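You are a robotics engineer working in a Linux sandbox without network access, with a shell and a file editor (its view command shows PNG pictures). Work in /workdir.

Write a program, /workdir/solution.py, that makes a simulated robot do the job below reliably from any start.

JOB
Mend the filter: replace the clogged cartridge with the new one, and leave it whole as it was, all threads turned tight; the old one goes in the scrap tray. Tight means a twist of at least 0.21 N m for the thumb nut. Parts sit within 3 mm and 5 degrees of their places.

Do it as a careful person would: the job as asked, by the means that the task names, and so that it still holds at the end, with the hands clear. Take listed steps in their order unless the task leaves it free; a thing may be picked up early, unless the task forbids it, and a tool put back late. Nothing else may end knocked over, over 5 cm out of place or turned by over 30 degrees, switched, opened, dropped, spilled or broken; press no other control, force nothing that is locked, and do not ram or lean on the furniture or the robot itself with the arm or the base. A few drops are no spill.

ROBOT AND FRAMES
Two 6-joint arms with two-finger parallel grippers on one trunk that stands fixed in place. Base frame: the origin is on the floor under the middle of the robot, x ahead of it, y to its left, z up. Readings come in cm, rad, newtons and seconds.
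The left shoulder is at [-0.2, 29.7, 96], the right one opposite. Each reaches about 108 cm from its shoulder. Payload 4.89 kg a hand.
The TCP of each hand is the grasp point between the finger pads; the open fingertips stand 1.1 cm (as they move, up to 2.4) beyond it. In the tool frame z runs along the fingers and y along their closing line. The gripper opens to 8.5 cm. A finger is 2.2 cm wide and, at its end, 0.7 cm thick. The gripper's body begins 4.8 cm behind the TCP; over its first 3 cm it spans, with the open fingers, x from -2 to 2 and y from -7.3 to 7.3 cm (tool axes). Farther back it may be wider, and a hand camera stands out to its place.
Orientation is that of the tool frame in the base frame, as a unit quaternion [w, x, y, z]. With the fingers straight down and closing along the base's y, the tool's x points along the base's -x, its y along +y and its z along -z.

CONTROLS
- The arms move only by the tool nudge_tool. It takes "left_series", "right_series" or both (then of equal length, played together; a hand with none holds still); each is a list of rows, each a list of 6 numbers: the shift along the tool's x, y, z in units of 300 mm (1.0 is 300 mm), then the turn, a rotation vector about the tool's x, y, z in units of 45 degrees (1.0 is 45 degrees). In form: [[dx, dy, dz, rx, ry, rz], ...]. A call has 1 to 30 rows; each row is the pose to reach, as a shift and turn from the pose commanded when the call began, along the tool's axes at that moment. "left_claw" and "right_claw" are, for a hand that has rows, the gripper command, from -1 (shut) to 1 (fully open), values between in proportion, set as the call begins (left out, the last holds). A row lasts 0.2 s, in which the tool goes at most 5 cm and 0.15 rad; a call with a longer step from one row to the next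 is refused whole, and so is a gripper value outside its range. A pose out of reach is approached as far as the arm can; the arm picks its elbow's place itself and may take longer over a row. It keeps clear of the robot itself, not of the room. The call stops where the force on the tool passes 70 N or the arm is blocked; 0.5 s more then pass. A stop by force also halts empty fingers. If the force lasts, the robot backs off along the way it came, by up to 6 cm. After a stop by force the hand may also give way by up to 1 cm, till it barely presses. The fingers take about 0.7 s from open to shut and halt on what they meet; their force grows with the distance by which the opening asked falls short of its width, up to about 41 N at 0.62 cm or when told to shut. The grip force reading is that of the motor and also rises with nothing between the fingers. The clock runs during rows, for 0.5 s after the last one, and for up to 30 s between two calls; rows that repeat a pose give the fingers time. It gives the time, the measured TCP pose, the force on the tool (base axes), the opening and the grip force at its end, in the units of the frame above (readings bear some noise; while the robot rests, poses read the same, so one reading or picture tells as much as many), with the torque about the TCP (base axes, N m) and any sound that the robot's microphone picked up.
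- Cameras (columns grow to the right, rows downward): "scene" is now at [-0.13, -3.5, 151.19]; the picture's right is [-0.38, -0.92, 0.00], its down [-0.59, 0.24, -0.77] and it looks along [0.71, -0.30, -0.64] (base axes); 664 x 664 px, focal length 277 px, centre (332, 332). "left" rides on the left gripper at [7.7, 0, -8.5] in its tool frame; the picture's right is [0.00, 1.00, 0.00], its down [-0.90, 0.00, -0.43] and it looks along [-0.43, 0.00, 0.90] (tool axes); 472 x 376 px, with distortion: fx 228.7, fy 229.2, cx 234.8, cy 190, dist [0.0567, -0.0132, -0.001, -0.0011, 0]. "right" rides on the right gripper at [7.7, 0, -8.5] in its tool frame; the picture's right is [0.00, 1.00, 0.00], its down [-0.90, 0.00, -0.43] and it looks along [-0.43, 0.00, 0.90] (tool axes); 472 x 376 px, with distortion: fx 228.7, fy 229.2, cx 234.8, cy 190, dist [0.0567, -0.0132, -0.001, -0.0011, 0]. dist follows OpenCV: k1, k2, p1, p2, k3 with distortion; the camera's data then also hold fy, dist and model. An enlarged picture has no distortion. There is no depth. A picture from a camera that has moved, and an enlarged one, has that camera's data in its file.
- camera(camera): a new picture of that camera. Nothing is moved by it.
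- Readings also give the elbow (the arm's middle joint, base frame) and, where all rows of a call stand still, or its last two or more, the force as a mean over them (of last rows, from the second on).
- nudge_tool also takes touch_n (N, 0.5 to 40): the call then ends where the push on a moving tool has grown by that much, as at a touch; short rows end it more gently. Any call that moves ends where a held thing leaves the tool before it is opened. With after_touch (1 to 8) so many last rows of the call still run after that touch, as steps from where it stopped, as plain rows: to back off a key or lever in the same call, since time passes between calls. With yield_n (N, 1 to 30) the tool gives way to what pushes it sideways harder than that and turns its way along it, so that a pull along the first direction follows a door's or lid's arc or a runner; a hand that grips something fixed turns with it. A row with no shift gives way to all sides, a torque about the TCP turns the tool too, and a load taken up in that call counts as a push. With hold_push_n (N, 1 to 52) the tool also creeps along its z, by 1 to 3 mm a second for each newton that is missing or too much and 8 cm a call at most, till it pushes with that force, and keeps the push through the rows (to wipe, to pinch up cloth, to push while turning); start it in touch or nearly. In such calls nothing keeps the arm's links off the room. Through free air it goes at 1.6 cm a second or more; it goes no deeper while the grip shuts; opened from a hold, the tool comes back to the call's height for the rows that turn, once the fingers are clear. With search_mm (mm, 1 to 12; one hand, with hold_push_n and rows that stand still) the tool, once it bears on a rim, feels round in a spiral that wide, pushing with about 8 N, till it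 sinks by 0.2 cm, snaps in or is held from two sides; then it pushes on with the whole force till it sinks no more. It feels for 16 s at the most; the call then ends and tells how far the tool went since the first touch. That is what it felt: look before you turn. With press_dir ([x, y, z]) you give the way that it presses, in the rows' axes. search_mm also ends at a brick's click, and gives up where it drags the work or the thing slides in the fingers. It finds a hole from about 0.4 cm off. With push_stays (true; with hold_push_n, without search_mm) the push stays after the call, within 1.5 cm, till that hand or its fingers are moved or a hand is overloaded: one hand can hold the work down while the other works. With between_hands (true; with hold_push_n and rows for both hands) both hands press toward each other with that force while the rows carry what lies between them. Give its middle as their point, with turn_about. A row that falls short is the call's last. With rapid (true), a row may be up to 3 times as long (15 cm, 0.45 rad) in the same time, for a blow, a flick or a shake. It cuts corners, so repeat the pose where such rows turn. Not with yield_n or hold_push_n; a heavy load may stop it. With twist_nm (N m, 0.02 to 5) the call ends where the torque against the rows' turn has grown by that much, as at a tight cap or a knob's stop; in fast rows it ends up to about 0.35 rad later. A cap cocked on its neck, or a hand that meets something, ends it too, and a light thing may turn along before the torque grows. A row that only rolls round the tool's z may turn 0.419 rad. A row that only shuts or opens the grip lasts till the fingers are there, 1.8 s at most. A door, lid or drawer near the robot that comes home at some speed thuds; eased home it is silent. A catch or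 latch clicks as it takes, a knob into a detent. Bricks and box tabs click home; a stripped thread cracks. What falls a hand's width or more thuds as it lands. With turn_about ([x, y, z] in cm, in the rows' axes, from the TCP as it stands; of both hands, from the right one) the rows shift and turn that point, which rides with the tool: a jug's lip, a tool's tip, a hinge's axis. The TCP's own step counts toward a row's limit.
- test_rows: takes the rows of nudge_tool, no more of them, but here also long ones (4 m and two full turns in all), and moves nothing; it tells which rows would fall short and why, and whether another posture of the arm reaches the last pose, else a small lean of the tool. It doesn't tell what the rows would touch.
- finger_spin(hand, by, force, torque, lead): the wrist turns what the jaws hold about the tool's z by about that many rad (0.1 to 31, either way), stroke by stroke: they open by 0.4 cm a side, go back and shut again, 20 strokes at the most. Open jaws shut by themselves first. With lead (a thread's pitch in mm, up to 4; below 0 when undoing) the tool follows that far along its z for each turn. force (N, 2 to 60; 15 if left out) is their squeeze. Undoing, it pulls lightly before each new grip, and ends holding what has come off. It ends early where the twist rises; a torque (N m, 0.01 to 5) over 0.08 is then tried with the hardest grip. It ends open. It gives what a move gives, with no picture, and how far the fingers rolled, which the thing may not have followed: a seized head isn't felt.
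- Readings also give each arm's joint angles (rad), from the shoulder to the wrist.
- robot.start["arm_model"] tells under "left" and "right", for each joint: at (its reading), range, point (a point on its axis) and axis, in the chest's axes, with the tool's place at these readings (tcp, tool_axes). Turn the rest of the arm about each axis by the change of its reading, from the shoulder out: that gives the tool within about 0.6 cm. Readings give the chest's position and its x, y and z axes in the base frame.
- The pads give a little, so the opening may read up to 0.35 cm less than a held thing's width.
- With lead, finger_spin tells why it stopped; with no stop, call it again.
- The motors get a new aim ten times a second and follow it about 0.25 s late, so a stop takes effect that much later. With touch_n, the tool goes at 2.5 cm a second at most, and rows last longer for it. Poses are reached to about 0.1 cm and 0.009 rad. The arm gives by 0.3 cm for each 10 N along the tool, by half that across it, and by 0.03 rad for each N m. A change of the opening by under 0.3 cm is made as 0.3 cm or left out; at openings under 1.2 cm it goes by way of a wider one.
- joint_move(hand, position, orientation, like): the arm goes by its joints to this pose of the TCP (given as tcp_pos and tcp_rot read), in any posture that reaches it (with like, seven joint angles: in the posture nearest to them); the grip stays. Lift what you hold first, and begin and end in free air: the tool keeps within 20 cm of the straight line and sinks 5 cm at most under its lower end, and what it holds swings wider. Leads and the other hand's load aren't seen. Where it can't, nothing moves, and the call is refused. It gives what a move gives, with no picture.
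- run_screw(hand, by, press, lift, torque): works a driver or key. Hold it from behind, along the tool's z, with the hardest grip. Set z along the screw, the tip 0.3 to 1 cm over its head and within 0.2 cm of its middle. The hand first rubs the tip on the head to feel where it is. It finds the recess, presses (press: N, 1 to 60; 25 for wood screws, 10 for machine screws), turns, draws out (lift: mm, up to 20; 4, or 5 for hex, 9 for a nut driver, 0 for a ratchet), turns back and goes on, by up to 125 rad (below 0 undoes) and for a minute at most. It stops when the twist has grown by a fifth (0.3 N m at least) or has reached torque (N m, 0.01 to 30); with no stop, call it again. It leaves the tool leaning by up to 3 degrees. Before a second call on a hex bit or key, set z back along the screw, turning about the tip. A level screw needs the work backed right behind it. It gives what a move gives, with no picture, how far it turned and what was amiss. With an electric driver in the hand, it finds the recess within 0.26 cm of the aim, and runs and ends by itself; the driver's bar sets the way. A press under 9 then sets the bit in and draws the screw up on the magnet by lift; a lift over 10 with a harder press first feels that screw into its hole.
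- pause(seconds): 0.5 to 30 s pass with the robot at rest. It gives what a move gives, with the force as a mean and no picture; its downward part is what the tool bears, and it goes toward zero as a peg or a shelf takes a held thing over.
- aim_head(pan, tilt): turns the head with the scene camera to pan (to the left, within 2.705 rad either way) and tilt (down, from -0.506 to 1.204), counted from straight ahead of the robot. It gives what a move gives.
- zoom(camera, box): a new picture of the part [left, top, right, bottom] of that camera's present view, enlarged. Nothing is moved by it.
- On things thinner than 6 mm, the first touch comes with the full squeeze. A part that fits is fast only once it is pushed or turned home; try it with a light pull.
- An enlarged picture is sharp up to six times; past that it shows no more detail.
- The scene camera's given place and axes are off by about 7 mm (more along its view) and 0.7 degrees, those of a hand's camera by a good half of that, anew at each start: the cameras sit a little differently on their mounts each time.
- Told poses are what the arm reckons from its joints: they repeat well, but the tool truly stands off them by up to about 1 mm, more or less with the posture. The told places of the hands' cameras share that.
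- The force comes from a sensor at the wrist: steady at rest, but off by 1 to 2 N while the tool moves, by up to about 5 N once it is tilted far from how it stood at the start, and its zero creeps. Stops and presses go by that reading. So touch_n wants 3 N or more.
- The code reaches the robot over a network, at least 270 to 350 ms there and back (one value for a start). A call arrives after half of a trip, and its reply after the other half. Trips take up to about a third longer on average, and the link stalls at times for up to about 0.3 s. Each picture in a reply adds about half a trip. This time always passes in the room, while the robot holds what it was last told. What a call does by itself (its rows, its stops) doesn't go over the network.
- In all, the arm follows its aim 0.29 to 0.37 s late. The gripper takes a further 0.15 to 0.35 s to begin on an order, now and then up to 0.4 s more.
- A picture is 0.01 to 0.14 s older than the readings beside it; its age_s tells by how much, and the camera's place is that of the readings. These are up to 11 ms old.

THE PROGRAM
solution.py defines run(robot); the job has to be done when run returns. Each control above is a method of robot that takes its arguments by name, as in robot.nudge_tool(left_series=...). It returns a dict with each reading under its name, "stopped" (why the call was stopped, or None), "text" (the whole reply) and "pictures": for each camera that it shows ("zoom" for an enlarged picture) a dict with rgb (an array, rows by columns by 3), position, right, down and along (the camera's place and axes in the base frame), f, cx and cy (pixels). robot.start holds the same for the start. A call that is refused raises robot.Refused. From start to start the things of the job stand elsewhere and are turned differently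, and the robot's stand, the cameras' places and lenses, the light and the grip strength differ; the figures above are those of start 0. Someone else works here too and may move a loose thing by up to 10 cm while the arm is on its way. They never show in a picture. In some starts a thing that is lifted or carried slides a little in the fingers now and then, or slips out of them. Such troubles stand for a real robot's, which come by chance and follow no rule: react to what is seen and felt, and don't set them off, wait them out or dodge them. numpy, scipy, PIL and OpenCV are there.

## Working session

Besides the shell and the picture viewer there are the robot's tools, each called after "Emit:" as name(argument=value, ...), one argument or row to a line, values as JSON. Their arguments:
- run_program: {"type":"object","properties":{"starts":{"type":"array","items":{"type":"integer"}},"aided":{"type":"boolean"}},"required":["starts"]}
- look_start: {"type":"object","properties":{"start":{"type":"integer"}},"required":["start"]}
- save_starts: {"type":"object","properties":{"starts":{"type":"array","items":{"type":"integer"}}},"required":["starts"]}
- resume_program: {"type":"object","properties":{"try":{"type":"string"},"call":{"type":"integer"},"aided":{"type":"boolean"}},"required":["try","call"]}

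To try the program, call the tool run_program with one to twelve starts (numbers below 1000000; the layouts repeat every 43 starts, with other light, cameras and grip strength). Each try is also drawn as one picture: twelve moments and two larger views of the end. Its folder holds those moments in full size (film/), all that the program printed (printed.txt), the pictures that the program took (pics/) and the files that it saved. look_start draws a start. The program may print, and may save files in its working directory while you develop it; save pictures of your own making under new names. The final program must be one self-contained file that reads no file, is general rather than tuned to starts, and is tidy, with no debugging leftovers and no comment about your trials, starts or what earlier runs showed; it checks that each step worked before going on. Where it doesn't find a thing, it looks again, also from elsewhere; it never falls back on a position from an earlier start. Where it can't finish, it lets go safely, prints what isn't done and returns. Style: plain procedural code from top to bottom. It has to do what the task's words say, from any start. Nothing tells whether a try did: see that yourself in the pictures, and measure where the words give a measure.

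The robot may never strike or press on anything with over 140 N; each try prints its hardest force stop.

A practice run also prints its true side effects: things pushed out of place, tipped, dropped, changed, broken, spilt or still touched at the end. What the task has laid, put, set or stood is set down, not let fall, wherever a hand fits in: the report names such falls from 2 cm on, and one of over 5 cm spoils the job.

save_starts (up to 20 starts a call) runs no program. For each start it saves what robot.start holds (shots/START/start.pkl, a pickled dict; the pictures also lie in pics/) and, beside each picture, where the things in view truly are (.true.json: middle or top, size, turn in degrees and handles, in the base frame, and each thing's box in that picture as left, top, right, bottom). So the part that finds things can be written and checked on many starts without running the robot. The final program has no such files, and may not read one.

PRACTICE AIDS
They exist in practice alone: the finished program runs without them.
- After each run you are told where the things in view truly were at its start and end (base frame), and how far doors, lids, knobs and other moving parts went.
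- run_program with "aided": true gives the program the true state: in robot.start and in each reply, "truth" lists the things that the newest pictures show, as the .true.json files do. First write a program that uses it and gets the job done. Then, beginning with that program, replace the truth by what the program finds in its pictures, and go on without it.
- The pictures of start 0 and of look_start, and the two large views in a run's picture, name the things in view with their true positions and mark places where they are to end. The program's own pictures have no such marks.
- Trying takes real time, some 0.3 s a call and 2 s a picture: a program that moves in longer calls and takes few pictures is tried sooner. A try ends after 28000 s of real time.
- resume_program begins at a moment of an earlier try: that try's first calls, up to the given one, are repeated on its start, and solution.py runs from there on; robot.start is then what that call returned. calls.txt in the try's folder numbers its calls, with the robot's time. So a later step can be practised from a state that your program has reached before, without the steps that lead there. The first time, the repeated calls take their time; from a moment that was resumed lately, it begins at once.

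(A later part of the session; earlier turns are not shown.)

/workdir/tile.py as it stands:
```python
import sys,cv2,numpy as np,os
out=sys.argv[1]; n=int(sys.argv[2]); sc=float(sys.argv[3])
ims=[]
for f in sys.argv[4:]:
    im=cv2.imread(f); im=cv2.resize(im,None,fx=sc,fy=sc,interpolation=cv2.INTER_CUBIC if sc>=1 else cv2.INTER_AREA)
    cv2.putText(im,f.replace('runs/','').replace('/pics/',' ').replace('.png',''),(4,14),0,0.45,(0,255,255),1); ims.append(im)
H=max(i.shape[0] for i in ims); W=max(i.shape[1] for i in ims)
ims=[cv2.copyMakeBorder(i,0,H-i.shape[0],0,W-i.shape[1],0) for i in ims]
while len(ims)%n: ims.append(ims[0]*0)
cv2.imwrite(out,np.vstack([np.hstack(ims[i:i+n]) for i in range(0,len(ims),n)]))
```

```bash
cd /workdir; cut -c1-220 runs/008_start0/printed.txt | head -24; head -8 runs/007_start0/printed.txt | cut -c1-250;  python3 tile.py v/a.png 4 0.7 $(ls runs/008_start0/pics/*zoom.png | head -4)
```

```text
p 196.9 [ 79.89 -26.71  91.71] [  0.77   0.46 149.04] F [-0.6, -0.1, -0.2] T [0.04, -0.08, 0.0] w 4.72 0.0 None []
go [ 79.88 -26.75  91.7 ] 202.1 [ 79.89 -26.75  91.73] [0.11 0.11 0.23] F [0.1, -0.3, 0.0] T [0.07, 0.01, -0.01] w 4.72 0.1 None []
grip 2.7 204.0 [ 79.89 -26.73  91.73] [ 0.23  0.11 -0.34] F [-0.2, -0.1, -0.2] T [0.02, -0.02, -0.03] w 3.08 20.3 None []
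go [ 79.88 -26.75  92.  ] 206.3 [ 79.88 -26.72  91.74] [-0.23 -0.11  0.11] F [0.0, 0.5, -5.4] T [0.15, 0.07, -0.05] w 3.08 19.8 None []
go [ 79.88 -26.75  94.  ] 207.7 [ 79.87 -26.72  91.8 ] [-0.11 -0.11  0.11] F [-0.9, 0.9, -0.5] T [0.05, 0.07, -0.04] w 3.08 19.8 stopped in row 3 (right hand): the force on the tool changed by as much as was asked; the c
    thumb nut [79.9, -26.8, 89.7] 45.0 0 [88.8, 90.6]
go [ 79.88 -26.75  97.  ] 209.7 [ 79.87 -26.84  96.97] [0.   0.23 0.11] F [-0.2, 0.2, 0.1] T [-0.01, -0.04, -0.04] w 2.72 0.0 stopped in row 3 (right hand): the held thing left the tool; the commanded pose is now the mea
go [ 72 -42  97] 212.3 [ 72.02 -42.06  97.02] [0.   0.11 0.11] F [0.0, -0.1, -0.4] T [0.04, 0.01, -0.03] w 2.72 0.0 None []
go [ 72 -42  79] 214.5 [ 72.01 -41.96  78.96] [-0.11 -0.11  0.11] F [-0.4, 0.1, 0.5] T [-0.01, -0.07, -0.03] w 2.72 0.1 None []
go [ 72 -42  76] 217.6 [ 72.06 -41.97  76.34] [-0.23 -0.23  0.11] F [0.0, 0.3, 0.5] T [-0.02, -0.03, 0.0] w 2.72 0.3 stopped in row 11 (right hand): the force on the tool changed by as much as was asked; the commanded po
grip 5 219.6 [ 72.06 -41.96  76.34] [-0.23 -0.23  0.11] F [0.1, 0.1, -0.3] T [-0.01, 0.0, 0.01] w 5.04 0.0 None []
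go [ 72 -42  85] 221.3 [ 72.01 -41.99  84.99] [0.   0.11 0.11] F [0.3, -0.5, -0.2] T [0.08, 0.03, -0.03] w 5.04 0.1 None []
    thumb nut [79.9, -26.8, 89.7] 45.0 0 [88.8, 90.6]
go [ 72 -42  97] 223.8 [ 71.98 -42.    97.02] [0.   0.11 0.11] F [-0.5, 0.1, -0.4] T [-0.01, -0.08, -0.03] w 5.04 0.0 None []
go [ 79.88 -26.75  94.  ] 226.0 [ 79.94 -26.83  94.03] [ 0.   -0.34 -0.34] F [-0.6, -0.1, 0.5] T [0.0, -0.08, -0.03] w 5.04 0.1 None []
go [ 79.88 -26.75  89.2 ] 228.3 [ 79.84 -26.75  89.23] [0.23 0.11 0.11] F [-0.4, 0.4, -0.1] T [-0.04, -0.07, 0.0] w 5.04 0.0 None []
grip 0 230.8 [ 79.84 -26.75  89.24] [0.23 0.11 0.11] F [-0.7, 1.0, 0.1] T [-0.11, -0.1, 0.0] w 3.08 40.9 None []
go [ 79.88 -26.75  90.2 ] 233.0 [ 79.9  -26.75  89.92] [-0.46  0.    0.11] F [-1.1, 0.1, -7.4] T [-0.01, -0.09, -0.02] w 3.08 40.9 None []
go [ 79.88 -26.75 102.  ] 237.0 [ 79.94 -26.77 102.26] [0.11 0.23 0.11] F [-0.1, -0.4, -25.0] T [0.06, -0.02, -0.03] w 3.08 40.2 None []
    filter bowl [79.9, -26.8, 96.1] -105.0 0 [91.0, 101.1]
go [ 71 -14 102] 239.6 [ 71.05 -13.97 102.  ] [ 0.23 -0.11  0.  ] F [0.2, -0.5, -24.9] T [0.03, -0.08, -0.02] w 3.08 40.6 None []
go [ 71 -14  87] 241.6 [ 71.03 -13.92  89.25] [ 0.34 -0.8   0.  ] F [-7.6, -0.5, 23.4] T [0.05, 0.09, -0.06] w 3.08 41.1 None []
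go [ 71 -14  84] 243.0 [ 71.06 -13.92  89.75] [-0.11 -0.46  0.  ] F [-4.6, -1.7, -8.9] T [0.04, -0.06, -0.01] w 3.08 39.8 stopped in row 3 (right hand): the force on the tool changed by as much as was asked; the commande
grip 6 246.8 [ 71.08 -13.93  89.76] [ 0.   -0.34  0.  ] F [-0.8, -0.5, -0.1] T [0.09, -0.12, 0.0] w 6.05 0.1 None []
p 124.5 [ 79.85 -26.75  91.39] [ 0.46  0.11 -0.69] F [-0.3, -0.3, -0.1] T [0.06, -0.04, -0.02] w 4.72 0.0 None []
spin 195.0 [ 79.89 -26.72  91.69] [  0.77   0.46 149.04] F [-0.4, -0.3, -0.1] T [0.06, -0.06, -0.01] w 4.72 0.0 None ['fingers rolled: -15.184', 'strokes: 6']
clock: 195.0
left_tcp_pos: [56.02, 1.61, 105.49]
left_tcp_rot: [0.0, 0.0, 1.0, 0.0]
left_force: [0.4, 0.2, 0.1]
left_mean force: [0.44, 0.22, 0.09]
left_wrist_torque: [-0.03, 0.05, 0.02]
```

View /workdir/v/a.png

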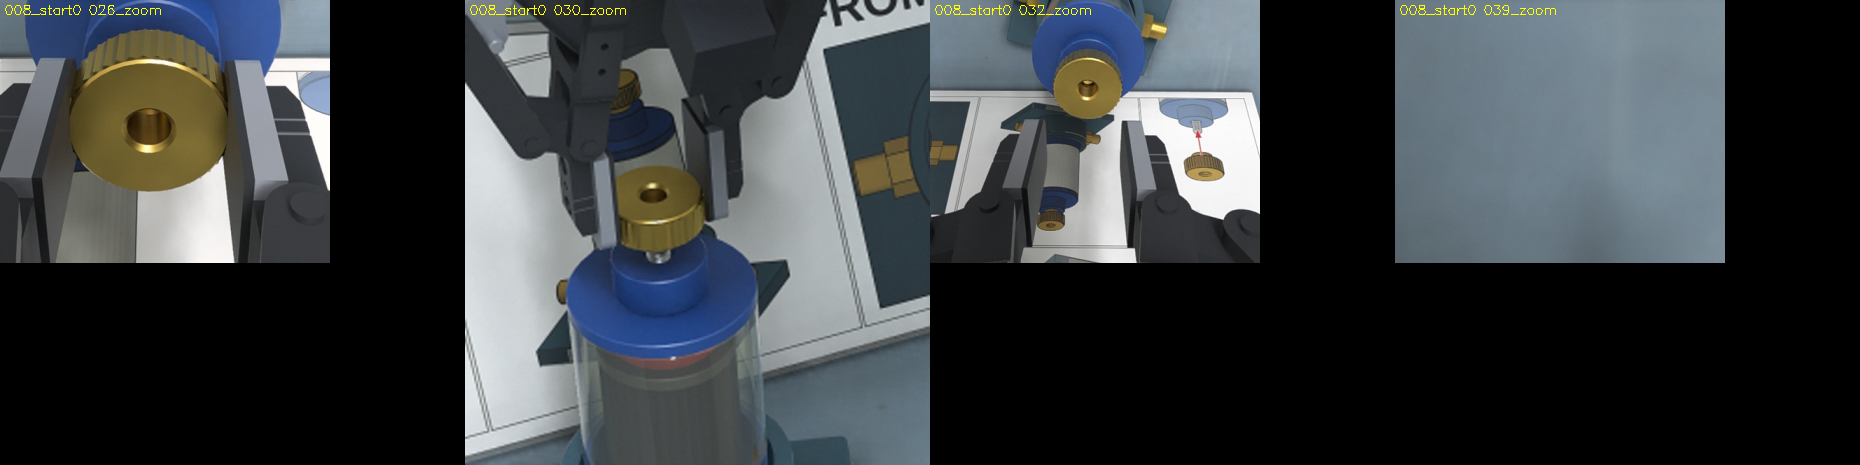

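```bash
cd /workdir; cat > lib0.py <<'E'
import numpy as np
from scipy.spatial.transform import Rotation as Rot
np.set_printoptions(precision=2, suppress=True)
S = {}
D = np.diag([-1., 1, -1])
def Rz(a): return Rot.from_euler('z', a, degrees=True).as_matrix()
def Ry(a): return Rot.from_euler('y', a, degrees=True).as_matrix()
def pose(h='right'):
    r = S['r']; q = r[h+'_tcp_rot']
    return np.array(r[h+'_tcp_pos'], float), Rot.from_quat([q[1], q[2], q[3], q[0]]).as_matrix()
def show(tag, r, h='right'):
    S['r'] = r
    extra = [l[:150] for l in r['text'].split('\n') if not l.startswith(('left_', 'right_', 'chest', 'head', 'clock', 'right joints', 'left joints'))]
    p, R = pose(h)
    print(tag, r['clock'], p, Rot.from_matrix(R @ D.T).as_rotvec(degrees=True), 'F', r.get(h+'_mean force', r[h+'_force']), 'T', r[h+'_wrist_torque'], 'w', r[h+'_grip_width'], r[h+'_finger_force'], 'j6', r[h+'_joint angles'][6], extra or '')
    return r
def proj(p, X):
    d = np.array(X) - p['position']; z = d @ p['along']
    return np.array([p['cx'] + p['f'] * (d @ p['right']) / z, p['cy'] + p['f'] * (d @ p['down']) / z])
def go(robot, P, R=D, h='right', step=4.0, w=None, hold=1, **kw):
    p0, R0 = pose(h)
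    d = R0.T @ (np.array(P) - p0); rv = Rot.from_matrix(R0.T @ R).as_rotvec()
    n = int(max(np.linalg.norm(d) / step, np.linalg.norm(rv) / 0.14)) + 1
    rows = [list(d * k / n / 30) + list(rv * k / n / (np.pi / 4)) for k in range(1, n + 1)]
    rows += [rows[-1]] * hold
    if w is not None: kw[h + '_claw'] = w / 8.5 * 2 - 1
    return show('go %s' % np.array(P), robot.nudge_tool(**{h + '_series': rows}, **kw), h)
def roll(robot, a, dz=0, h='right', rate=0.4, hold=2, **kw):
    n = max(int(abs(a) / rate) + 1, int(abs(dz) / 0.3) + 1)
    rows = [[0, 0, dz * k / n / 30, 0, 0, a * k / n / (np.pi / 4)] for k in range(1, n + 1)]
    rows += [rows[-1]] * hold
    return show('roll %.2f %.2f' % (a, dz), robot.nudge_tool(**{h + '_series': rows}, **kw), h)
def grip(robot, w, h='right', n=3):
    return show('grip %s' % w, robot.nudge_tool(**{h + '_series': [[0]*6]*n, h + '_claw': w / 8.5 * 2 - 1}), h)
def snap(robot, X, half, cam='right'):
    p, R = pose(cam)
    c = dict(position=p + R @ [7.7, 0, -8.5], right=R @ [0, 1, 0], down=R @ [-.902, 0, -.431], along=R @ [-.431, 0, .902], f=228.7, cx=235, cy=190)
    u, v = proj(c, X); a = half * c['f'] / ((np.array(X) - c['position']) @ c['along'])
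    box = [max(0, int(u - a * 1.255)), max(0, int(v - a)), min(472, int(u + a * 1.255)), min(376, int(v + a))]
    return robot.zoom(camera=cam, box=box)
def scene(robot, X, w):
    u, v = proj(S['scene'], X)
    return robot.zoom(camera='scene', box=[int(u - w), int(v - w), int(u + w), int(v + w)])
def truth(r):
    for t in r.get('truth', []):
        if 'centre' in t: print('   ', t['name'], t['centre'], t['size'], t['yaw'], t['tilt'], t['foot_top_z'])
def only(r, *names):
    for t in r.get('truth', []):
        if 'centre' in t and t['name'] in names: print('   ', t['name'], t['centre'], t['yaw'], t['tilt'], t['foot_top_z'])
E
cat lib0.py > solution.py; cat >> solution.py <<'E'
def run(robot):
    S['r'] = r = robot.start; S['scene'] = r['pictures']['scene']
    F = np.array([79.88, -26.75, 0])
    go(robot, F + [0, 0, 100], w=4.5)
    go(robot, F + [0, 0, 94], hold=2)
    go(robot, F + [0, 0, 90.8], step=1.5, hold=3)
    roll(robot, 2.8)
    grip(robot, 0)
    for k in range(8):
        roll(robot, -0.05)
    for k in range(3):
        roll(robot, -0.2, -0.004)
    roll(robot, -4.6, -4.6 / 6.283 * 0.125)
    for k in range(7):
        grip(robot, 4.0, n=1)
        roll(robot, 5.6, hold=1)
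        grip(robot, 0, n=1)
        roll(robot, -5.6, -5.6 / 6.283 * 0.125)
        if k >= 3:
            r = roll(robot, 0, -0.25, hold=3)
            only(scene(robot, F + [0, 0, 88], 20), 'thumb nut', 'filter base')
            if r['right_force'][2] > -2.5: break
            roll(robot, 0, 0.25)
    roll(robot, 0, -0.5, hold=3)
    roll(robot, 0, -1, hold=3, touch_n=5)
    only(scene(robot, F + [0, 0, 88], 20), 'thumb nut', 'filter base')
E
```

```text
(no output)
```

Emit:
run_program(
  starts=[0],
  aided=true,
)

```text
start 0: the program ran to its end; ended at 116 s after 52 calls; force stops 0; side effects: cf nut is still touched; picture: runs/009_start0/film.png
truly, at the start (base frame, cm): filter base middle [79.9, -26.8, 81.7], turned -105.0 degrees; new cartridge middle [78.1, -55.9, 78.5], turned 3.0 degrees; seal ring middle [79.9, -26.8, 85.3], turned -105.0 degrees; filter bowl middle [79.9, -26.8, 83.0], turned -105.0 degrees; thumb nut middle [79.9, -26.8, 89.0], turned -105.0 degrees; clogged cartridge middle [79.9, -26.8, 81.3], turned -105.0 degrees; scrap tray top [85.3, 4.5, 74.4], turned -110.0 degrees; cartridge board middle [73.9, -57.4, 75.0], turned -91.0 degrees; scrap tray middle [85.3, 4.5, 75.7], turned -110.0 degrees
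truly, at the end (base frame, cm): filter base middle [79.9, -26.8, 81.7], turned -105.0 degrees; seal ring middle [79.9, -26.8, 85.3], turned -105.0 degrees; filter bowl middle [79.9, -26.8, 83.0], turned -105.0 degrees; thumb nut middle [79.9, -26.8, 91.5], turned -21.0 degrees; clogged cartridge middle [79.9, -26.8, 81.3], turned -105.0 degrees; scrap tray top [85.3, 4.5, 74.4], turned -110.0 degrees; coolant filter leaflet middle [97.9, -32.2, 87.3], turned -89.0 degrees; spares carton middle [102.8, -27.8, 118.5], turned -94.0 degrees; cartridge board middle [73.9, -57.4, 75.0], turned -91.0 degrees; scrap tray middle [85.3, 4.5, 75.7], turned -110.0 degrees; punch board middle [92.0, -18.8, 53.2], turned -90.0 degrees
 0.53] T [-0.06, 0.07, -0.01] w 3.11 40.9 j6 -2.779 
roll 0.00 -0.25 80.0 [ 79.85 -26.71  91.32] [  0.33  -0.16 160.55] F [0.93, -0.13, -6.49] T [-0.22, 0.12, 0.02] w 3.11 40.9 j6 -2.779 
    filter base [79.9, -26.8, 81.7] -105.0 0 [74.0, 89.3]
    thumb nut [79.9, -26.8, 89.6] 57.0 0 [88.7, 90.5]
roll 0.00 0.25 82.1 [ 79.85 -26.71  91.32] [  0.33  -0.16 160.55] F [-0.91, -0.31, -2.22] T [0.05, 0.02, -0.01] w 3.11 41.2 j6 -2.779 
grip 4.0 83.7 [ 79.85 -26.71  91.32] [  0.33  -0.16 160.55] F [-0.18, -0.63, -0.46] T [0.06, -0.03, -0.01] w 4.0 0.1 j6 -2.779 
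roll 5.60 0.00 87.6 [ 79.88 -26.71  91.35] [  -0.      0.49 -160.3 ] F [-0.2, 0.1, -0.6] T [0.0, -0.03, -0.01] w 4.0 0.1 j6 2.822 
grip 0 89.2 [ 79.87 -26.71  91.36] [  -0.      0.49 -160.3 ] F [-0.03, -0.04, -0.34] T [0.01, 0.01, -0.02] w 3.17 41.0 j6 2.82 
roll -5.60 -0.11 93.3 [ 79.9  -26.74  91.46] [  0.16   0.   160.66] F [0.66, -0.19, -0.1] T [-0.07, 0.13, -0.03] w 3.17 41.0 j6 -2.78 
roll 0.00 -0.25 95.1 [ 79.9  -26.75  91.46] [  0.16  -0.16 160.55] F [0.83, -0.13, -5.18] T [-0.12, 0.08, -0.04] w 3.17 40.6 j6 -2.779 
    filter base [79.9, -26.8, 81.7] -105.0 0 [74.0, 89.3]
    thumb nut [79.9, -26.8, 89.7] 19.0 0 [88.8, 90.6]
roll 0.00 0.25 97.2 [ 79.9  -26.74  91.46] [  0.16   0.33 160.55] F [-0.48, -0.23, -1.61] T [-0.05, 0.1, -0.05] w 3.17 41.2 j6 -2.777 
grip 4.0 98.8 [ 79.89 -26.75  91.46] [  0.    -0.49 160.66] F [0.21, -0.4, -0.52] T [0.07, 0.04, -0.02] w 4.09 0.0 j6 -2.779 
roll 5.60 0.00 102.7 [ 79.88 -26.73  91.47] [   0.33    0.16 -160.19] F [-0.1, -0.1, -0.1] T [0.01, -0.02, -0.02] w 4.09 0.0 j6 2.82 
grip 0 104.3 [ 79.88 -26.74  91.48] [   0.33    0.16 -160.08] F [-0.34, -0.52, -0.04] T [0.07, -0.07, -0.01] w 3.2 40.5 j6 2.819 
roll -5.60 -0.11 108.5 [ 79.87 -26.75  91.54] [ -0.16  -0.16 160.66] F [-0.27, -0.32, 0.44] T [0.02, 0.04, -0.02] w 3.2 41.3 j6 -2.779 
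roll 0.00 -0.25 110.2 [ 79.87 -26.76  91.73] [ -0.16  -0.33 160.66] F [-0.13, -0.34, -0.78] T [0.08, -0.06, -0.02] w 3.2 40.3 j6 -2.779 
    filter base [79.9, -26.8, 81.7] -105.0 0 [74.0, 89.3]
    thumb nut [79.9, -26.8, 89.9] -21.0 0 [89.0, 90.8]
roll 0.00 -0.50 112.7 [ 79.88 -26.75  92.27] [ -0.16  -0.33 160.66] F [0.42, -0.62, -0.77] T [0.13, 0.05, -0.02] w 3.2 40.9 j6 -2.779 
roll 0.00 -1.00 115.1 [ 79.89 -26.76  93.27] [ -0.16  -0.33 160.66] F [-0.1, -0.25, -0.92] T [0.11, -0.02, -0.02] w 3.2 41.4 j6 -2.779 
    filter base [79.9, -26.8, 81.7] -105.0 0 [74.0, 89.3]
    thumb nut [79.9, -26.8, 91.5] -21.0 0 [90.6, 92.4]
```

```bash
cd /workdir; cut -c1-260 runs/009_start0/printed.txt | head -32
```

```text
go [ 79.88 -26.75 100.  ] 3.2 [ 79.85 -26.71  99.96] [-0.11  0.   -0.11] F [0.2, -0.6, -0.2] T [0.1, 0.02, -0.01] w 4.52 0.1 j6 0.028 
go [ 79.88 -26.75  94.  ] 5.0 [ 79.86 -26.8   94.01] [-0.11  0.   -0.11] F [0.65, -0.2, -0.24] T [0.06, 0.08, -0.01] w 4.52 0.1 j6 0.026 
go [ 79.88 -26.75  90.8 ] 7.2 [ 79.93 -26.74  90.82] [ 0.46 -0.11  0.46] F [-0.03, -0.13, -0.1] T [0.06, -0.06, -0.01] w 4.52 0.0 j6 0.016 
roll 2.80 0.00 9.9 [ 79.92 -26.74  90.82] [   0.33    0.33 -160.08] F [0.31, -0.46, 0.21] T [0.11, 0.01, -0.02] w 4.52 0.0 j6 2.817 
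grip 0 12.1 [ 79.92 -26.73  90.83] [   0.32    0.32 -159.96] F [0.28, -0.5, 0.36] T [0.04, 0.01, -0.02] w 3.17 41.3 j6 2.817 
roll -0.05 0.00 13.7 [ 79.92 -26.73  90.83] [   0.16    0.32 -157.63] F [0.67, -0.08, 0.13] T [0.24, 0.1, -0.06] w 3.17 40.2 j6 2.775 
roll -0.05 0.00 15.2 [ 79.92 -26.73  90.83] [   0.32    0.16 -154.35] F [0.43, -0.48, -0.24] T [-0.04, 0.02, -0.01] w 3.17 40.9 j6 2.717 
roll -0.05 0.00 16.8 [ 79.92 -26.73  90.83] [   0.31    0.16 -151.76] F [-0.39, 0.15, 0.51] T [-0.25, -0.03, 0.02] w 3.17 40.6 j6 2.674 
roll -0.05 0.00 18.4 [ 79.92 -26.72  90.83] [   0.15    0.15 -148.68] F [0.11, -0.11, 0.31] T [-0.11, 0.02, -0.02] w 3.17 40.7 j6 2.62 
roll -0.05 0.00 19.9 [ 79.92 -26.72  90.83] [   0.15    0.15 -145.81] F [-0.18, -0.21, 0.18] T [0.19, -0.01, -0.01] w 3.17 40.7 j6 2.569 
roll -0.05 0.00 21.5 [ 79.91 -26.72  90.83] [   0.15    0.15 -143.06] F [-0.06, -0.47, -0.01] T [0.16, -0.03, -0.05] w 3.17 40.6 j6 2.522 
roll -0.05 0.00 23.1 [ 79.91 -26.72  90.83] [   0.15    0.15 -140.01] F [0.2, -0.43, 0.3] T [0.19, 0.0, -0.04] w 3.17 40.8 j6 2.468 
roll -0.05 0.00 24.6 [ 79.91 -26.71  90.83] [   0.15   -0.   -137.44] F [0.49, -0.35, 0.3] T [0.19, 0.1, -0.04] w 3.17 40.6 j6 2.423 
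roll -0.20 -0.00 26.2 [ 79.91 -26.71  90.84] [   0.14    0.28 -125.74] F [0.01, 0.34, 0.32] T [-0.14, 0.0, 0.02] w 3.17 41.1 j6 2.218 
roll -0.20 -0.00 27.7 [ 79.9  -26.71  90.84] [   0.14    0.27 -114.49] F [-0.01, -0.29, -0.09] T [-0.03, -0.01, 0.0] w 3.17 40.9 j6 2.023 
roll -0.20 -0.00 29.3 [ 79.9  -26.7   90.84] [   0.13    0.26 -103.07] F [-0.32, -0.08, 0.07] T [0.11, 0.02, 0.0] w 3.17 40.7 j6 1.824 
roll -4.60 -0.09 33.1 [ 79.91 -26.73  90.94] [  0.     0.   160.55] F [0.47, -0.09, 0.01] T [0.14, -0.05, -0.03] w 3.17 40.7 j6 -2.777 
grip 4.0 34.6 [ 79.91 -26.73  90.94] [  0.16   0.   160.55] F [-0.13, -0.34, -0.18] T [0.06, -0.01, 0.0] w 4.09 0.1 j6 -2.777 
roll 5.60 0.00 38.6 [ 79.91 -26.75  90.88] [   0.16    0.16 -160.3 ] F [0.2, 0.0, 0.1] T [0.02, 0.03, -0.03] w 4.09 0.1 j6 2.822 
grip 0 40.1 [ 79.9  -26.72  90.89] [   0.16    0.16 -160.3 ] F [0.09, 0.35, 0.1] T [0.04, 0.02, -0.03] w 3.08 40.5 j6 2.822 
roll -5.60 -0.11 44.3 [ 79.9  -26.73  90.99] [  0.33   0.16 160.66] F [0.78, 0.11, -0.09] T [0.03, 0.02, -0.02] w 3.08 40.7 j6 -2.777 
grip 4.0 45.9 [ 79.9  -26.73  90.99] [  0.33   0.16 160.66] F [0.33, -0.09, -0.63] T [0.06, 0.01, 0.0] w 4.0 0.1 j6 -2.777 
roll 5.60 0.00 49.8 [ 79.88 -26.72  90.99] [  -0.      0.16 -160.19] F [-0.2, 0.3, -0.6] T [-0.02, -0.03, -0.02] w 4.0 0.0 j6 2.822 
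grip 0 51.4 [ 79.87 -26.71  91.  ] [  -0.      0.16 -160.19] F [-0.02, 0.04, -0.6] T [0.05, 0.03, -0.01] w 3.17 40.3 j6 2.82 
roll -5.60 -0.11 55.6 [ 79.88 -26.74  91.11] [  0.16   0.   160.66] F [0.38, 0.24, 0.18] T [-0.15, -0.01, -0.03] w 3.17 40.7 j6 -2.779 
grip 4.0 57.1 [ 79.88 -26.74  91.12] [  0.16   0.   160.66] F [0.06, -0.2, -0.3] T [0.06, 0.01, -0.02] w 4.09 0.0 j6 -2.779 
roll 5.60 0.00 61.1 [ 79.87 -26.76  91.1 ] [  -0.      0.33 -160.42] F [0.3, -0.6, -0.2] T [0.1, 0.05, -0.01] w 4.09 0.1 j6 2.822 
grip 0 62.8 [ 79.86 -26.74  91.11] [  -0.      0.33 -160.3 ] F [0.12, -0.13, 0.08] T [0.1, 0.06, -0.01] w 3.2 41.4 j6 2.82 
roll -5.60 -0.11 67.0 [ 79.86 -26.73  91.19] [  0.     0.   160.77] F [0.72, -0.19, 0.47] T [0.05, -0.01, -0.03] w 3.2 40.5 j6 -2.78 
grip 4.0 68.6 [ 79.86 -26.73  91.2 ] [  0.16   0.   160.77] F [0.43, -0.02, -0.21] T [-0.02, 0.05, -0.02] w 4.09 0.0 j6 -2.78 
roll 5.60 0.00 72.5 [ 79.85 -26.74  91.21] [  -0.      0.16 -160.42] F [0.1, -0.5, 0.3] T [0.09, 0.01, -0.01] w 4.09 0.2 j6 2.824 
grip 0 74.1 [ 79.85 -26.74  91.21] [  -0.      0.16 -160.3 ] F [0.16, -0.16, 0.56] T [0.06, -0.02, 0.0] w 3.11 40.9 j6 2.822 
```

```bash
cd /workdir; tail -3 runs/009_start0/calls.txt; cat lib0.py > solution.py; cat >> solution.py <<'E'
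def run(robot):
    S['r'] = r = robot.start
    S['scene'] = robot.camera(camera='scene')['pictures']['scene']
    show('p', robot.pause(seconds=0.5))
    F = np.array([79.88, -26.74, 0])
    roll(robot, 2.78, -2)
    go(robot, F + [0, 0, 97])
    snap(robot, F + [0, 0, 94], 5)
    N = np.array([72, -42, 0])
    go(robot, N + [0, 0, 97])
    go(robot, N + [0, 0, 78])
    go(robot, N + [0, 0, 76], step=0.2, touch_n=4)
    grip(robot, 5)
    go(robot, N + [0, 0, 82])
    only(snap(robot, N + [0, 0, 75.8], 2.5), 'thumb nut')
    go(robot, N + [0, 0, 97])
    go(robot, F + [0, 0, 94])
    snap(robot, F + [0, 0, 88], 3.5)
    go(robot, F + [0, 0, 89.2], hold=2)
    snap(robot, F + [0, 0, 88], 2.5)
    grip(robot, 0)
    go(robot, F + [0, 0, 90.2], step=0.3, hold=2)
    go(robot, F + [0, 0, 102], step=1.5, hold=2)
    snap(robot, F + [0, 0, 97], 6)
    only(scene(robot, F + [0, 0, 88], 28), 'filter bowl')
    B = np.array([71, -14, 0])
    go(robot, B + [0, 0, 102])
    go(robot, B + [0, 0, 87])
    go(robot, B + [0, 0, 84], step=0.2, touch_n=4)
    grip(robot, 6)
    go(robot, B + [0, 0, 90])
    only(snap(robot, B + [0, 0, 84], 4), 'filter bowl')
    go(robot, B + [0, 0, 96])
    go(robot, F + [0, 0, 94])
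    snap(robot, F + [0, 0, 86], 3.5)
    truth(scene(robot, F + [0, 0, 84], 20))
    go(robot, F + [0, 0, 87.1], hold=2)
    grip(robot, 3.6)
    snap(robot, F + [0, 0, 86], 3)
    grip(robot, 3.3)
    snap(robot, F + [0, 0, 86], 3)
    go(robot, F + [0, 0, 88], step=0.3, hold=2)
    go(robot, F + [0, 0, 94], step=1, hold=2)
    only(scene(robot, F + [0, 0, 86], 20), 'seal ring')
    G = np.array([68, -30, 0])
    go(robot, G + [0, 0, 94])
    go(robot, G + [0, 0, 78])
    go(robot, G + [0, 0, 76], step=0.2, touch_n=4)
    grip(robot, 6)
    go(robot, G + [0, 0, 82])
    only(snap(robot, G + [0, 0, 75.4], 3), 'seal ring')
    go(robot, G + [0, 0, 96], w=7)
    go(robot, F + [0, 0, 94])
    snap(robot, F + [0, 0, 85], 3.5)
    go(robot, F + [0, 0, 85], hold=2)
    grip(robot, 4.5)
    go(robot, F + [0, 0, 86], step=0.3, hold=2)
    go(robot, F + [0, 0, 98], step=1.5, hold=2)
    only(scene(robot, F + [0, 0, 86], 28), 'clogged cartridge')
    go(robot, F + [0, 12, 98])
    truth(scene(robot, F + [0, 0, 82], 20))
E
```

```text
50 112.7 s nudge_tool
51 115.1 s nudge_tool
52 115.4 s zoom
```

Emit:
resume_program(
  try="runs/009_start0",
  call=51,
  aided=true,
)

```text
start 0: the program crashed; ended at 118 s after 3 calls; force stops 0; side effects: cf nut is still touched; picture: runs/010_start0/film.png
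truly, at the start (base frame, cm): filter base middle [79.9, -26.8, 81.7], turned -105.0 degrees; new cartridge middle [78.1, -55.9, 78.5], turned 3.0 degrees; seal ring middle [79.9, -26.8, 85.3], turned -105.0 degrees; filter bowl middle [79.9, -26.8, 83.0], turned -105.0 degrees; thumb nut middle [79.9, -26.8, 89.0], turned -105.0 degrees; clogged cartridge middle [79.9, -26.8, 81.3], turned -105.0 degrees; scrap tray top [85.3, 4.5, 74.4], turned -110.0 degrees; cartridge board middle [73.9, -57.4, 75.0], turned -91.0 degrees; scrap tray middle [85.3, 4.5, 75.7], turned -110.0 degrees
truly, at the end (base frame, cm): filter base middle [79.9, -26.8, 81.7], turned -105.0 degrees; seal ring middle [79.9, -26.8, 85.3], turned -105.0 degrees; filter bowl middle [79.9, -26.8, 83.0], turned -105.0 degrees; thumb nut middle [79.9, -26.8, 91.5], turned -21.0 degrees; clogged cartridge middle [79.9, -26.8, 81.3], turned -105.0 degrees; scrap tray top [85.3, 4.5, 74.4], turned -110.0 degrees; coolant filter leaflet middle [97.9, -32.2, 87.3], turned -89.0 degrees; spares carton middle [102.8, -27.8, 118.5], turned -94.0 degrees; cartridge board middle [73.9, -57.4, 75.0], turned -91.0 degrees; scrap tray middle [85.3, 4.5, 75.7], turned -110.0 degrees; punch board middle [92.0, -18.8, 53.2], turned -90.0 degrees
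p 117.0 [ 79.89 -26.75  93.26] [ -0.16  -0.16 160.66] F [-0.04, -0.34, -0.94] T [0.05, -0.04, -0.02] w 3.2 40.5 j6 -2.779 
Traceback (most recent call last):
  File "solution.py", line 55, in run
    roll(robot, 2.78, -2)
    ~~~~^^^^^^^^^^^^^^^^^
  File "solution.py", line 32, in roll
    return show('roll %.2f %.2f' % (a, dz), robot.nudge_tool(**{h + '_series': rows}, **kw), h)
                                            ~~~~~~~~~~~~~~~~^^^^^^^^^^^^^^^^^^^^^^^^^^^^^^^
Refused: row 1 steps farther than a row can; nothing moved
```

```bash
cd /workdir; cut -c1-200 runs/010_start0/printed.txt | head -42; ls runs/010_start0/pics/*zoom.png
```

```text
p 117.0 [ 79.89 -26.75  93.26] [ -0.16  -0.16 160.66] F [-0.04, -0.34, -0.94] T [0.05, -0.04, -0.02] w 3.2 40.5 j6 -2.779 
Traceback (most recent call last):
  File "solution.py", line 55, in run
    roll(robot, 2.78, -2)
    ~~~~^^^^^^^^^^^^^^^^^
  File "solution.py", line 32, in roll
    return show('roll %.2f %.2f' % (a, dz), robot.nudge_tool(**{h + '_series': rows}, **kw), h)
                                            ~~~~~~~~~~~~~~~~^^^^^^^^^^^^^^^^^^^^^^^^^^^^^^^
Refused: row 1 steps farther than a row can; nothing movedls: cannot access 'runs/010_start0/pics/*zoom.png': No such file or directory
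```

```bash
cd /workdir; sed -i 's/roll(robot, 2.78, -2)/roll(robot, 2.78)/' solution.py
```

```text
(no output)
```

Emit:
resume_program(
  try="runs/009_start0",
  call=51,
  aided=true,
)

```text
start 0: the program ran to its end; ended at 204 s after 55 calls; force stops 0; side effects: cf old is still touched; picture: runs/011_start0/film.png
truly, at the start (base frame, cm): filter base middle [79.9, -26.8, 81.7], turned -105.0 degrees; new cartridge middle [78.1, -55.9, 78.5], turned 3.0 degrees; seal ring middle [79.9, -26.8, 85.3], turned -105.0 degrees; filter bowl middle [79.9, -26.8, 83.0], turned -105.0 degrees; thumb nut middle [79.9, -26.8, 89.0], turned -105.0 degrees; clogged cartridge middle [79.9, -26.8, 81.3], turned -105.0 degrees; scrap tray top [85.3, 4.5, 74.4], turned -110.0 degrees; cartridge board middle [73.9, -57.4, 75.0], turned -91.0 degrees; scrap tray middle [85.3, 4.5, 75.7], turned -110.0 degrees
truly, at the end (base frame, cm): filter base middle [79.9, -26.8, 81.7], turned -105.0 degrees; seal ring middle [68.0, -30.1, 74.7], turned -105.0 degrees; filter bowl middle [71.0, -14.1, 79.0], turned -105.0 degrees; thumb nut middle [72.0, -42.0, 74.9], turned 179.0 degrees; clogged cartridge middle [79.9, -14.8, 94.3], turned -105.0 degrees; scrap tray top [85.3, 4.5, 74.4], turned -110.0 degrees; coolant filter leaflet middle [97.9, -32.2, 87.3], turned -89.0 degrees; scrap tray middle [85.3, 4.5, 75.7], turned -110.0 degrees; spares carton middle [102.8, -27.8, 118.5], turned -94.0 degrees
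-105.0 0 [91.5, 92.9]
go [ 68 -30  94] 178.0 [ 68.01 -30.01  94.01] [0.11 0.11 0.11] F [-0.7, -0.3, -0.1] T [0.05, -0.09, 0.01] w 3.67 18.1 j6 -0.024 
go [ 68 -30  78] 180.2 [ 68.01 -30.    78.01] [-0.11 -0.11 -0.46] F [-0.2, 0.3, 0.5] T [-0.04, -0.04, 0.0] w 3.67 18.2 j6 -0.016 
go [ 68 -30  76] 183.1 [ 68.02 -30.03  76.55] [-0.11  0.    0.11] F [-0.1, -0.2, 0.7] T [0.04, 0.01, 0.0] w 3.67 18.8 j6 -0.024 ["stopped in row 10 (right hand): the force on the tool changed by as much as was asked; the commanded pose now lies on the row's line, as far along as "]
grip 6 185.0 [ 68.03 -30.03  76.56] [-0.11 -0.11  0.11] F [0.09, -0.22, 0.54] T [0.02, -0.02, 0.0] w 5.99 0.0 j6 -0.024 
go [ 68 -30  82] 186.6 [ 67.98 -30.02  81.98] [0.11 0.23 0.11] F [-0.2, -0.3, 0.1] T [0.03, -0.02, -0.01] w 5.99 0.1 j6 -0.024 
    seal ring [68.0, -30.1, 74.7] -105.0 0 [74.0, 75.4]
go [ 68 -30  96] 189.1 [ 67.95 -30.01  95.98] [0.11 0.   0.11] F [0.2, 0.0, -0.4] T [0.02, 0.02, -0.03] w 7.0 0.1 j6 -0.024 
go [ 79.88 -26.74  94.  ] 191.1 [ 79.97 -26.74  94.01] [-0.34  0.   -0.46] F [-0.3, -0.3, -0.1] T [0.02, -0.05, -0.01] w 7.0 0.0 j6 0.033 
go [ 79.88 -26.74  85.  ] 193.6 [ 79.87 -26.7   84.99] [ 0.23 -0.11  0.11] F [-0.02, -0.42, -0.46] T [0.09, -0.06, -0.01] w 7.0 0.1 j6 0.023 
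grip 4.5 195.8 [ 79.86 -26.7   85.01] [ 0.23 -0.11  0.11] F [-0.3, -0.24, 0.17] T [0.04, -0.05, 0.0] w 4.64 4.4 j6 0.023 
go [ 79.88 -26.74  86.  ] 197.9 [ 79.85 -26.71  85.99] [ 0.23 -0.11  0.11] F [0.12, -0.31, -0.85] T [0.01, 0.04, -0.03] w 4.64 4.5 j6 0.023 
go [ 79.88 -26.74  98.  ] 201.1 [ 79.9  -26.77  98.01] [-0.23  0.11  0.11] F [-0.38, 0.21, -0.94] T [-0.01, -0.04, -0.04] w 4.64 4.5 j6 0.024 
    clogged cartridge [79.9, -26.8, 94.3] -105.0 0 [91.0, 97.6]
go [ 79.88 -14.74  98.  ] 203.6 [ 79.9  -14.67  97.94] [-0.11  0.    0.11] F [-0.1, -0.3, -0.7] T [0.07, -0.02, -0.02] w 4.64 4.8 j6 0.182 
    filter base [79.9, -26.8, 81.7] [13.0, 10.0, 15.3] -105.0 0 [74.0, 89.3]
    seal ring [68.0, -30.1, 74.7] [3.8, 3.8, 1.4] -105.0 0 [74.0, 75.4]
    filter bowl [71.0, -14.1, 79.0] [6.4, 6.4, 10.1] -105.0 0 [74.0, 84.1]
    thumb nut [72.0, -42.0, 74.9] [3.2, 3.2, 1.8] 179.0 0 [74.0, 75.8]
    clogged cartridge [80.0, -14.8, 94.3] [4.8, 4.8, 6.6] -105.0 0 [91.0, 97.6]
    coolant filter leaflet [97.9, -32.2, 87.3] [42.0, 19.3, 26.5] -89.0 0 [74.0, 100.5]
    scrap tray [85.3, 4.5, 75.7] [13.0, 11.0, 3.5] -110.0 0 [74.0, 77.5]
    spares carton [102.8, -27.8, 118.5] [4.5, 6.0, 5.0] -94.0 0 [116.0, 121.0]
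```

```bash
cd /workdir; cut -c1-170 runs/011_start0/printed.txt | head -42; python3 tile.py v/a.png 4 0.9 $(for f in runs/011_start0/pics/*zoom.png; do python3 -c "import cv2,sys; sys.exit(cv2.imread('$f').shape[0]>400)" && echo $f; done); python3 tile.py v/b.png 3 0.9 $(for f in runs/011_start0/pics/*zoom.png; do python3 -c "import cv2,sys; sys.exit(cv2.imread('$f').shape[0]<400)" && echo $f; done)
```

```text
p 117.0 [ 79.89 -26.75  93.26] [ -0.16  -0.16 160.66] F [-0.04, -0.34, -0.94] T [0.05, -0.04, -0.02] w 3.2 40.5 j6 -2.779 
roll 2.78 0.00 119.7 [ 79.9  -26.75  93.26] [0.34 0.   1.38] F [-0.36, -0.23, -0.7] T [0.08, -0.06, -0.03] w 3.2 40.9 j6 0.0 
go [ 79.88 -26.74  97.  ] 121.1 [ 79.84 -26.73  97.04] [ 0.    0.   -0.23] F [-0.2, -1.2, -1.5] T [0.19, -0.05, -0.02] w 3.2 41.1 j6 0.03 
go [ 72 -42  97] 123.8 [ 72.05 -42.02  97.03] [-0.23  0.11  0.34] F [-0.2, 0.0, -0.9] T [0.02, -0.04, -0.02] w 3.2 41.3 j6 -0.208 
go [ 72 -42  78] 125.9 [ 72.08 -41.97  77.97] [ 0.11 -0.34 -0.23] F [-0.1, -0.4, -0.8] T [0.06, -0.01, -0.01] w 3.2 40.2 j6 -0.202 
go [ 72 -42  76] 128.7 [ 72.02 -41.93  76.71] [-0.23  0.34 -0.23] F [-0.9, 0.4, 1.2] T [-0.05, -0.12, -0.02] w 3.2 40.8 j6 -0.199 ["stopped in row 9 (right hand): the for
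grip 5 130.8 [ 72.01 -41.93  76.71] [-0.23  0.34 -0.23] F [-0.33, 0.26, 0.63] T [-0.06, -0.09, -0.03] w 5.0 0.0 j6 -0.199 
go [ 72 -42  82] 132.4 [ 71.95 -42.1   82.02] [0.23 0.   0.34] F [0.3, 0.1, -0.8] T [-0.03, 0.05, -0.03] w 5.0 0.1 j6 -0.213 
    thumb nut [72.0, -42.0, 74.9] 179.0 0 [74.0, 75.8]
go [ 72 -42  97] 134.9 [ 71.98 -41.99  97.  ] [ 0.23 -0.34 -0.23] F [0.1, 0.0, -0.2] T [0.02, 0.01, -0.01] w 5.0 0.0 j6 -0.202 
go [ 79.88 -26.74  94.  ] 137.1 [ 79.88 -26.65  93.86] [-0.23  0.23  0.23] F [-0.6, -0.7, -0.2] T [0.1, -0.07, -0.02] w 5.0 0.0 j6 0.024 
go [ 79.88 -26.74  89.2 ] 139.4 [ 79.86 -26.8   89.2 ] [-0.23  0.11  0.23] F [0.63, -0.01, -0.17] T [-0.02, 0.07, -0.01] w 5.0 0.1 j6 0.023 
grip 0 142.1 [ 79.86 -26.79  89.22] [-0.23  0.11  0.23] F [0.44, 0.43, 0.42] T [-0.04, 0.06, -0.01] w 3.08 40.7 j6 0.023 
go [ 79.88 -26.74  90.2 ] 144.3 [ 79.84 -26.79  90.15] [ 0.34 -0.11 -0.34] F [0.02, -0.06, -1.06] T [-0.04, -0.02, -0.02] w 3.08 41.0 j6 0.03 
go [ 79.88 -26.74 102.  ] 147.2 [ 79.89 -26.7  102.02] [-0.23  0.11  0.23] F [-0.22, 0.16, -0.62] T [-0.06, -0.02, -0.04] w 3.08 40.6 j6 0.024 
    filter bowl [79.9, -26.7, 95.8] -105.0 0 [90.8, 100.9]
go [ 71 -14 102] 150.3 [ 71.04 -13.92 102.05] [ 0.23 -0.34 -0.34] F [0.1, -0.5, -1.7] T [0.08, 0.01, -0.02] w 3.08 41.5 j6 0.223 
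go [ 71 -14  87] 152.2 [ 70.95 -14.06  86.98] [0.   0.23 0.23] F [0.7, 0.0, -0.5] T [0.0, 0.09, -0.01] w 3.08 40.9 j6 0.213 
go [ 71 -14  84] 155.4 [ 70.97 -14.04  85.23] [-0.11  0.23  0.11] F [0.6, -0.1, 0.6] T [0.01, 0.06, -0.02] w 3.08 40.2 j6 0.213 ["stopped in row 11 (right hand): the forc
grip 6 157.3 [ 70.97 -14.04  85.23] [-0.11  0.23  0.11] F [0.4, -0.22, 0.37] T [0.03, 0.06, -0.03] w 6.05 0.1 j6 0.213 
go [ 71 -14  90] 158.9 [ 71.   -13.95  89.97] [-0.34 -0.23  0.11] F [0.0, -0.5, 0.3] T [0.09, 0.02, -0.03] w 6.05 0.0 j6 0.216 
    filter bowl [71.0, -14.1, 79.0] -105.0 0 [74.0, 84.1]
go [ 71 -14  96] 161.0 [ 71.01 -14.09  96.07] [ 0.46  0.11 -0.34] F [-0.3, 0.0, 0.0] T [0.02, -0.05, -0.01] w 6.05 0.0 j6 0.22 
go [ 79.88 -26.74  94.  ] 163.0 [ 79.9  -26.75  93.97] [-0.23  0.    0.23] F [0.1, 0.3, 0.2] T [-0.02, 0.0, -0.03] w 6.05 0.0 j6 0.023 
    filter base [79.9, -26.8, 81.7] [13.0, 10.0, 15.3] -105.0 0 [74.0, 89.3]
    seal ring [79.9, -26.8, 85.3] [3.8, 3.8, 1.4] -105.0 0 [84.6, 86.0]
    filter bowl [71.0, -14.1, 79.0] [6.4, 6.4, 10.1] -105.0 0 [74.0, 84.1]
    thumb nut [72.0, -42.0, 74.9] [3.2, 3.2, 1.8] 179.0 0 [74.0, 75.8]
    clogged cartridge [79.9, -26.8, 81.3] [4.8, 4.8, 6.6] -105.0 0 [78.0, 84.6]
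    coolant filter leaflet [97.9, -32.2, 87.3] [42.0, 19.3, 26.5] -89.0 0 [74.0, 100.5]
    spares carton [102.8, -27.8, 118.5] [4.5, 6.0, 5.0] -94.0 0 [116.0, 121.0]
    cartridge board [73.9, -57.4, 75.0] [10.0, 10.0, 2.0] -91.0 0 [74.0, 76.0]
    scrap tray [85.3, 4.5, 75.7] [13.0, 11.0, 3.5] -110.0 0 [74.0, 77.5]
go [ 79.88 -26.74  87.1 ] 165.8 [ 79.91 -26.67  87.12] [ 0.23 -0.11 -0.46] F [0.44, 0.01, -0.57] T [0.04, -0.02, -0.02] w 6.05 0.0 j6 0.031 
grip 3.6 167.8 [ 79.9  -26.66  87.13] [ 0.23 -0.11 -0.23] F [-0.23, 0.0, 0.33] T [0.01, -0.05, -0.01] w 3.67 1.0 j6 0.031 
grip 3.3 170.3 [ 79.9  -26.66  87.13] [ 0.23 -0.11 -0.23] F [-0.35, 0.13, 0.3] T [0.01, -0.05, -0.01] w 3.67 18.7 j6 0.031 
go [ 79.88 -26.74  88.  ] 172.8 [ 79.87 -26.75  87.95] [-0.34  0.23  0.11] F [0.52, 0.42, -0.34] T [-0.07, 0.03, -0.03] w 3.67 18.3 j6 0.024 
go [ 79.88 -26.74  94.  ] 175.5 [ 79.85 -26.75  94.06] [ 0.23 -0.23  0.11] F [-0.26, -0.23, -0.38] T [0.02, 0.02, -0.03] w 3.67 18.2 j6 0.021 
    seal ring [79.9, -26.8, 92.2] -105.0 0 [91.5, 92.9]
go [ 68 -30  94] 178.0 [ 68.01 -30.01  94.01] [0.11 0.11 0.11] F [-0.7, -0.3, -0.1] T [0.05, -0.09, 0.01] w 3.67 18.1 j6 -0.024 
go [ 68 -30  78] 180.2 [ 68.01 -30.    78.01] [-0.11 -0.11 -0.46] F [-0.2, 0.3, 0.5] T [-0.04, -0.04, 0.0] w 3.67 18.2 j6 -0.016 
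go [ 68 -30  76] 183.1 [ 68.02 -30.03  76.55] [-0.11  0.    0.11] F [-0.1, -0.2, 0.7] T [0.04, 0.01, 0.0] w 3.67 18.8 j6 -0.024 ["stopped in row 10 (right hand): the forc
```

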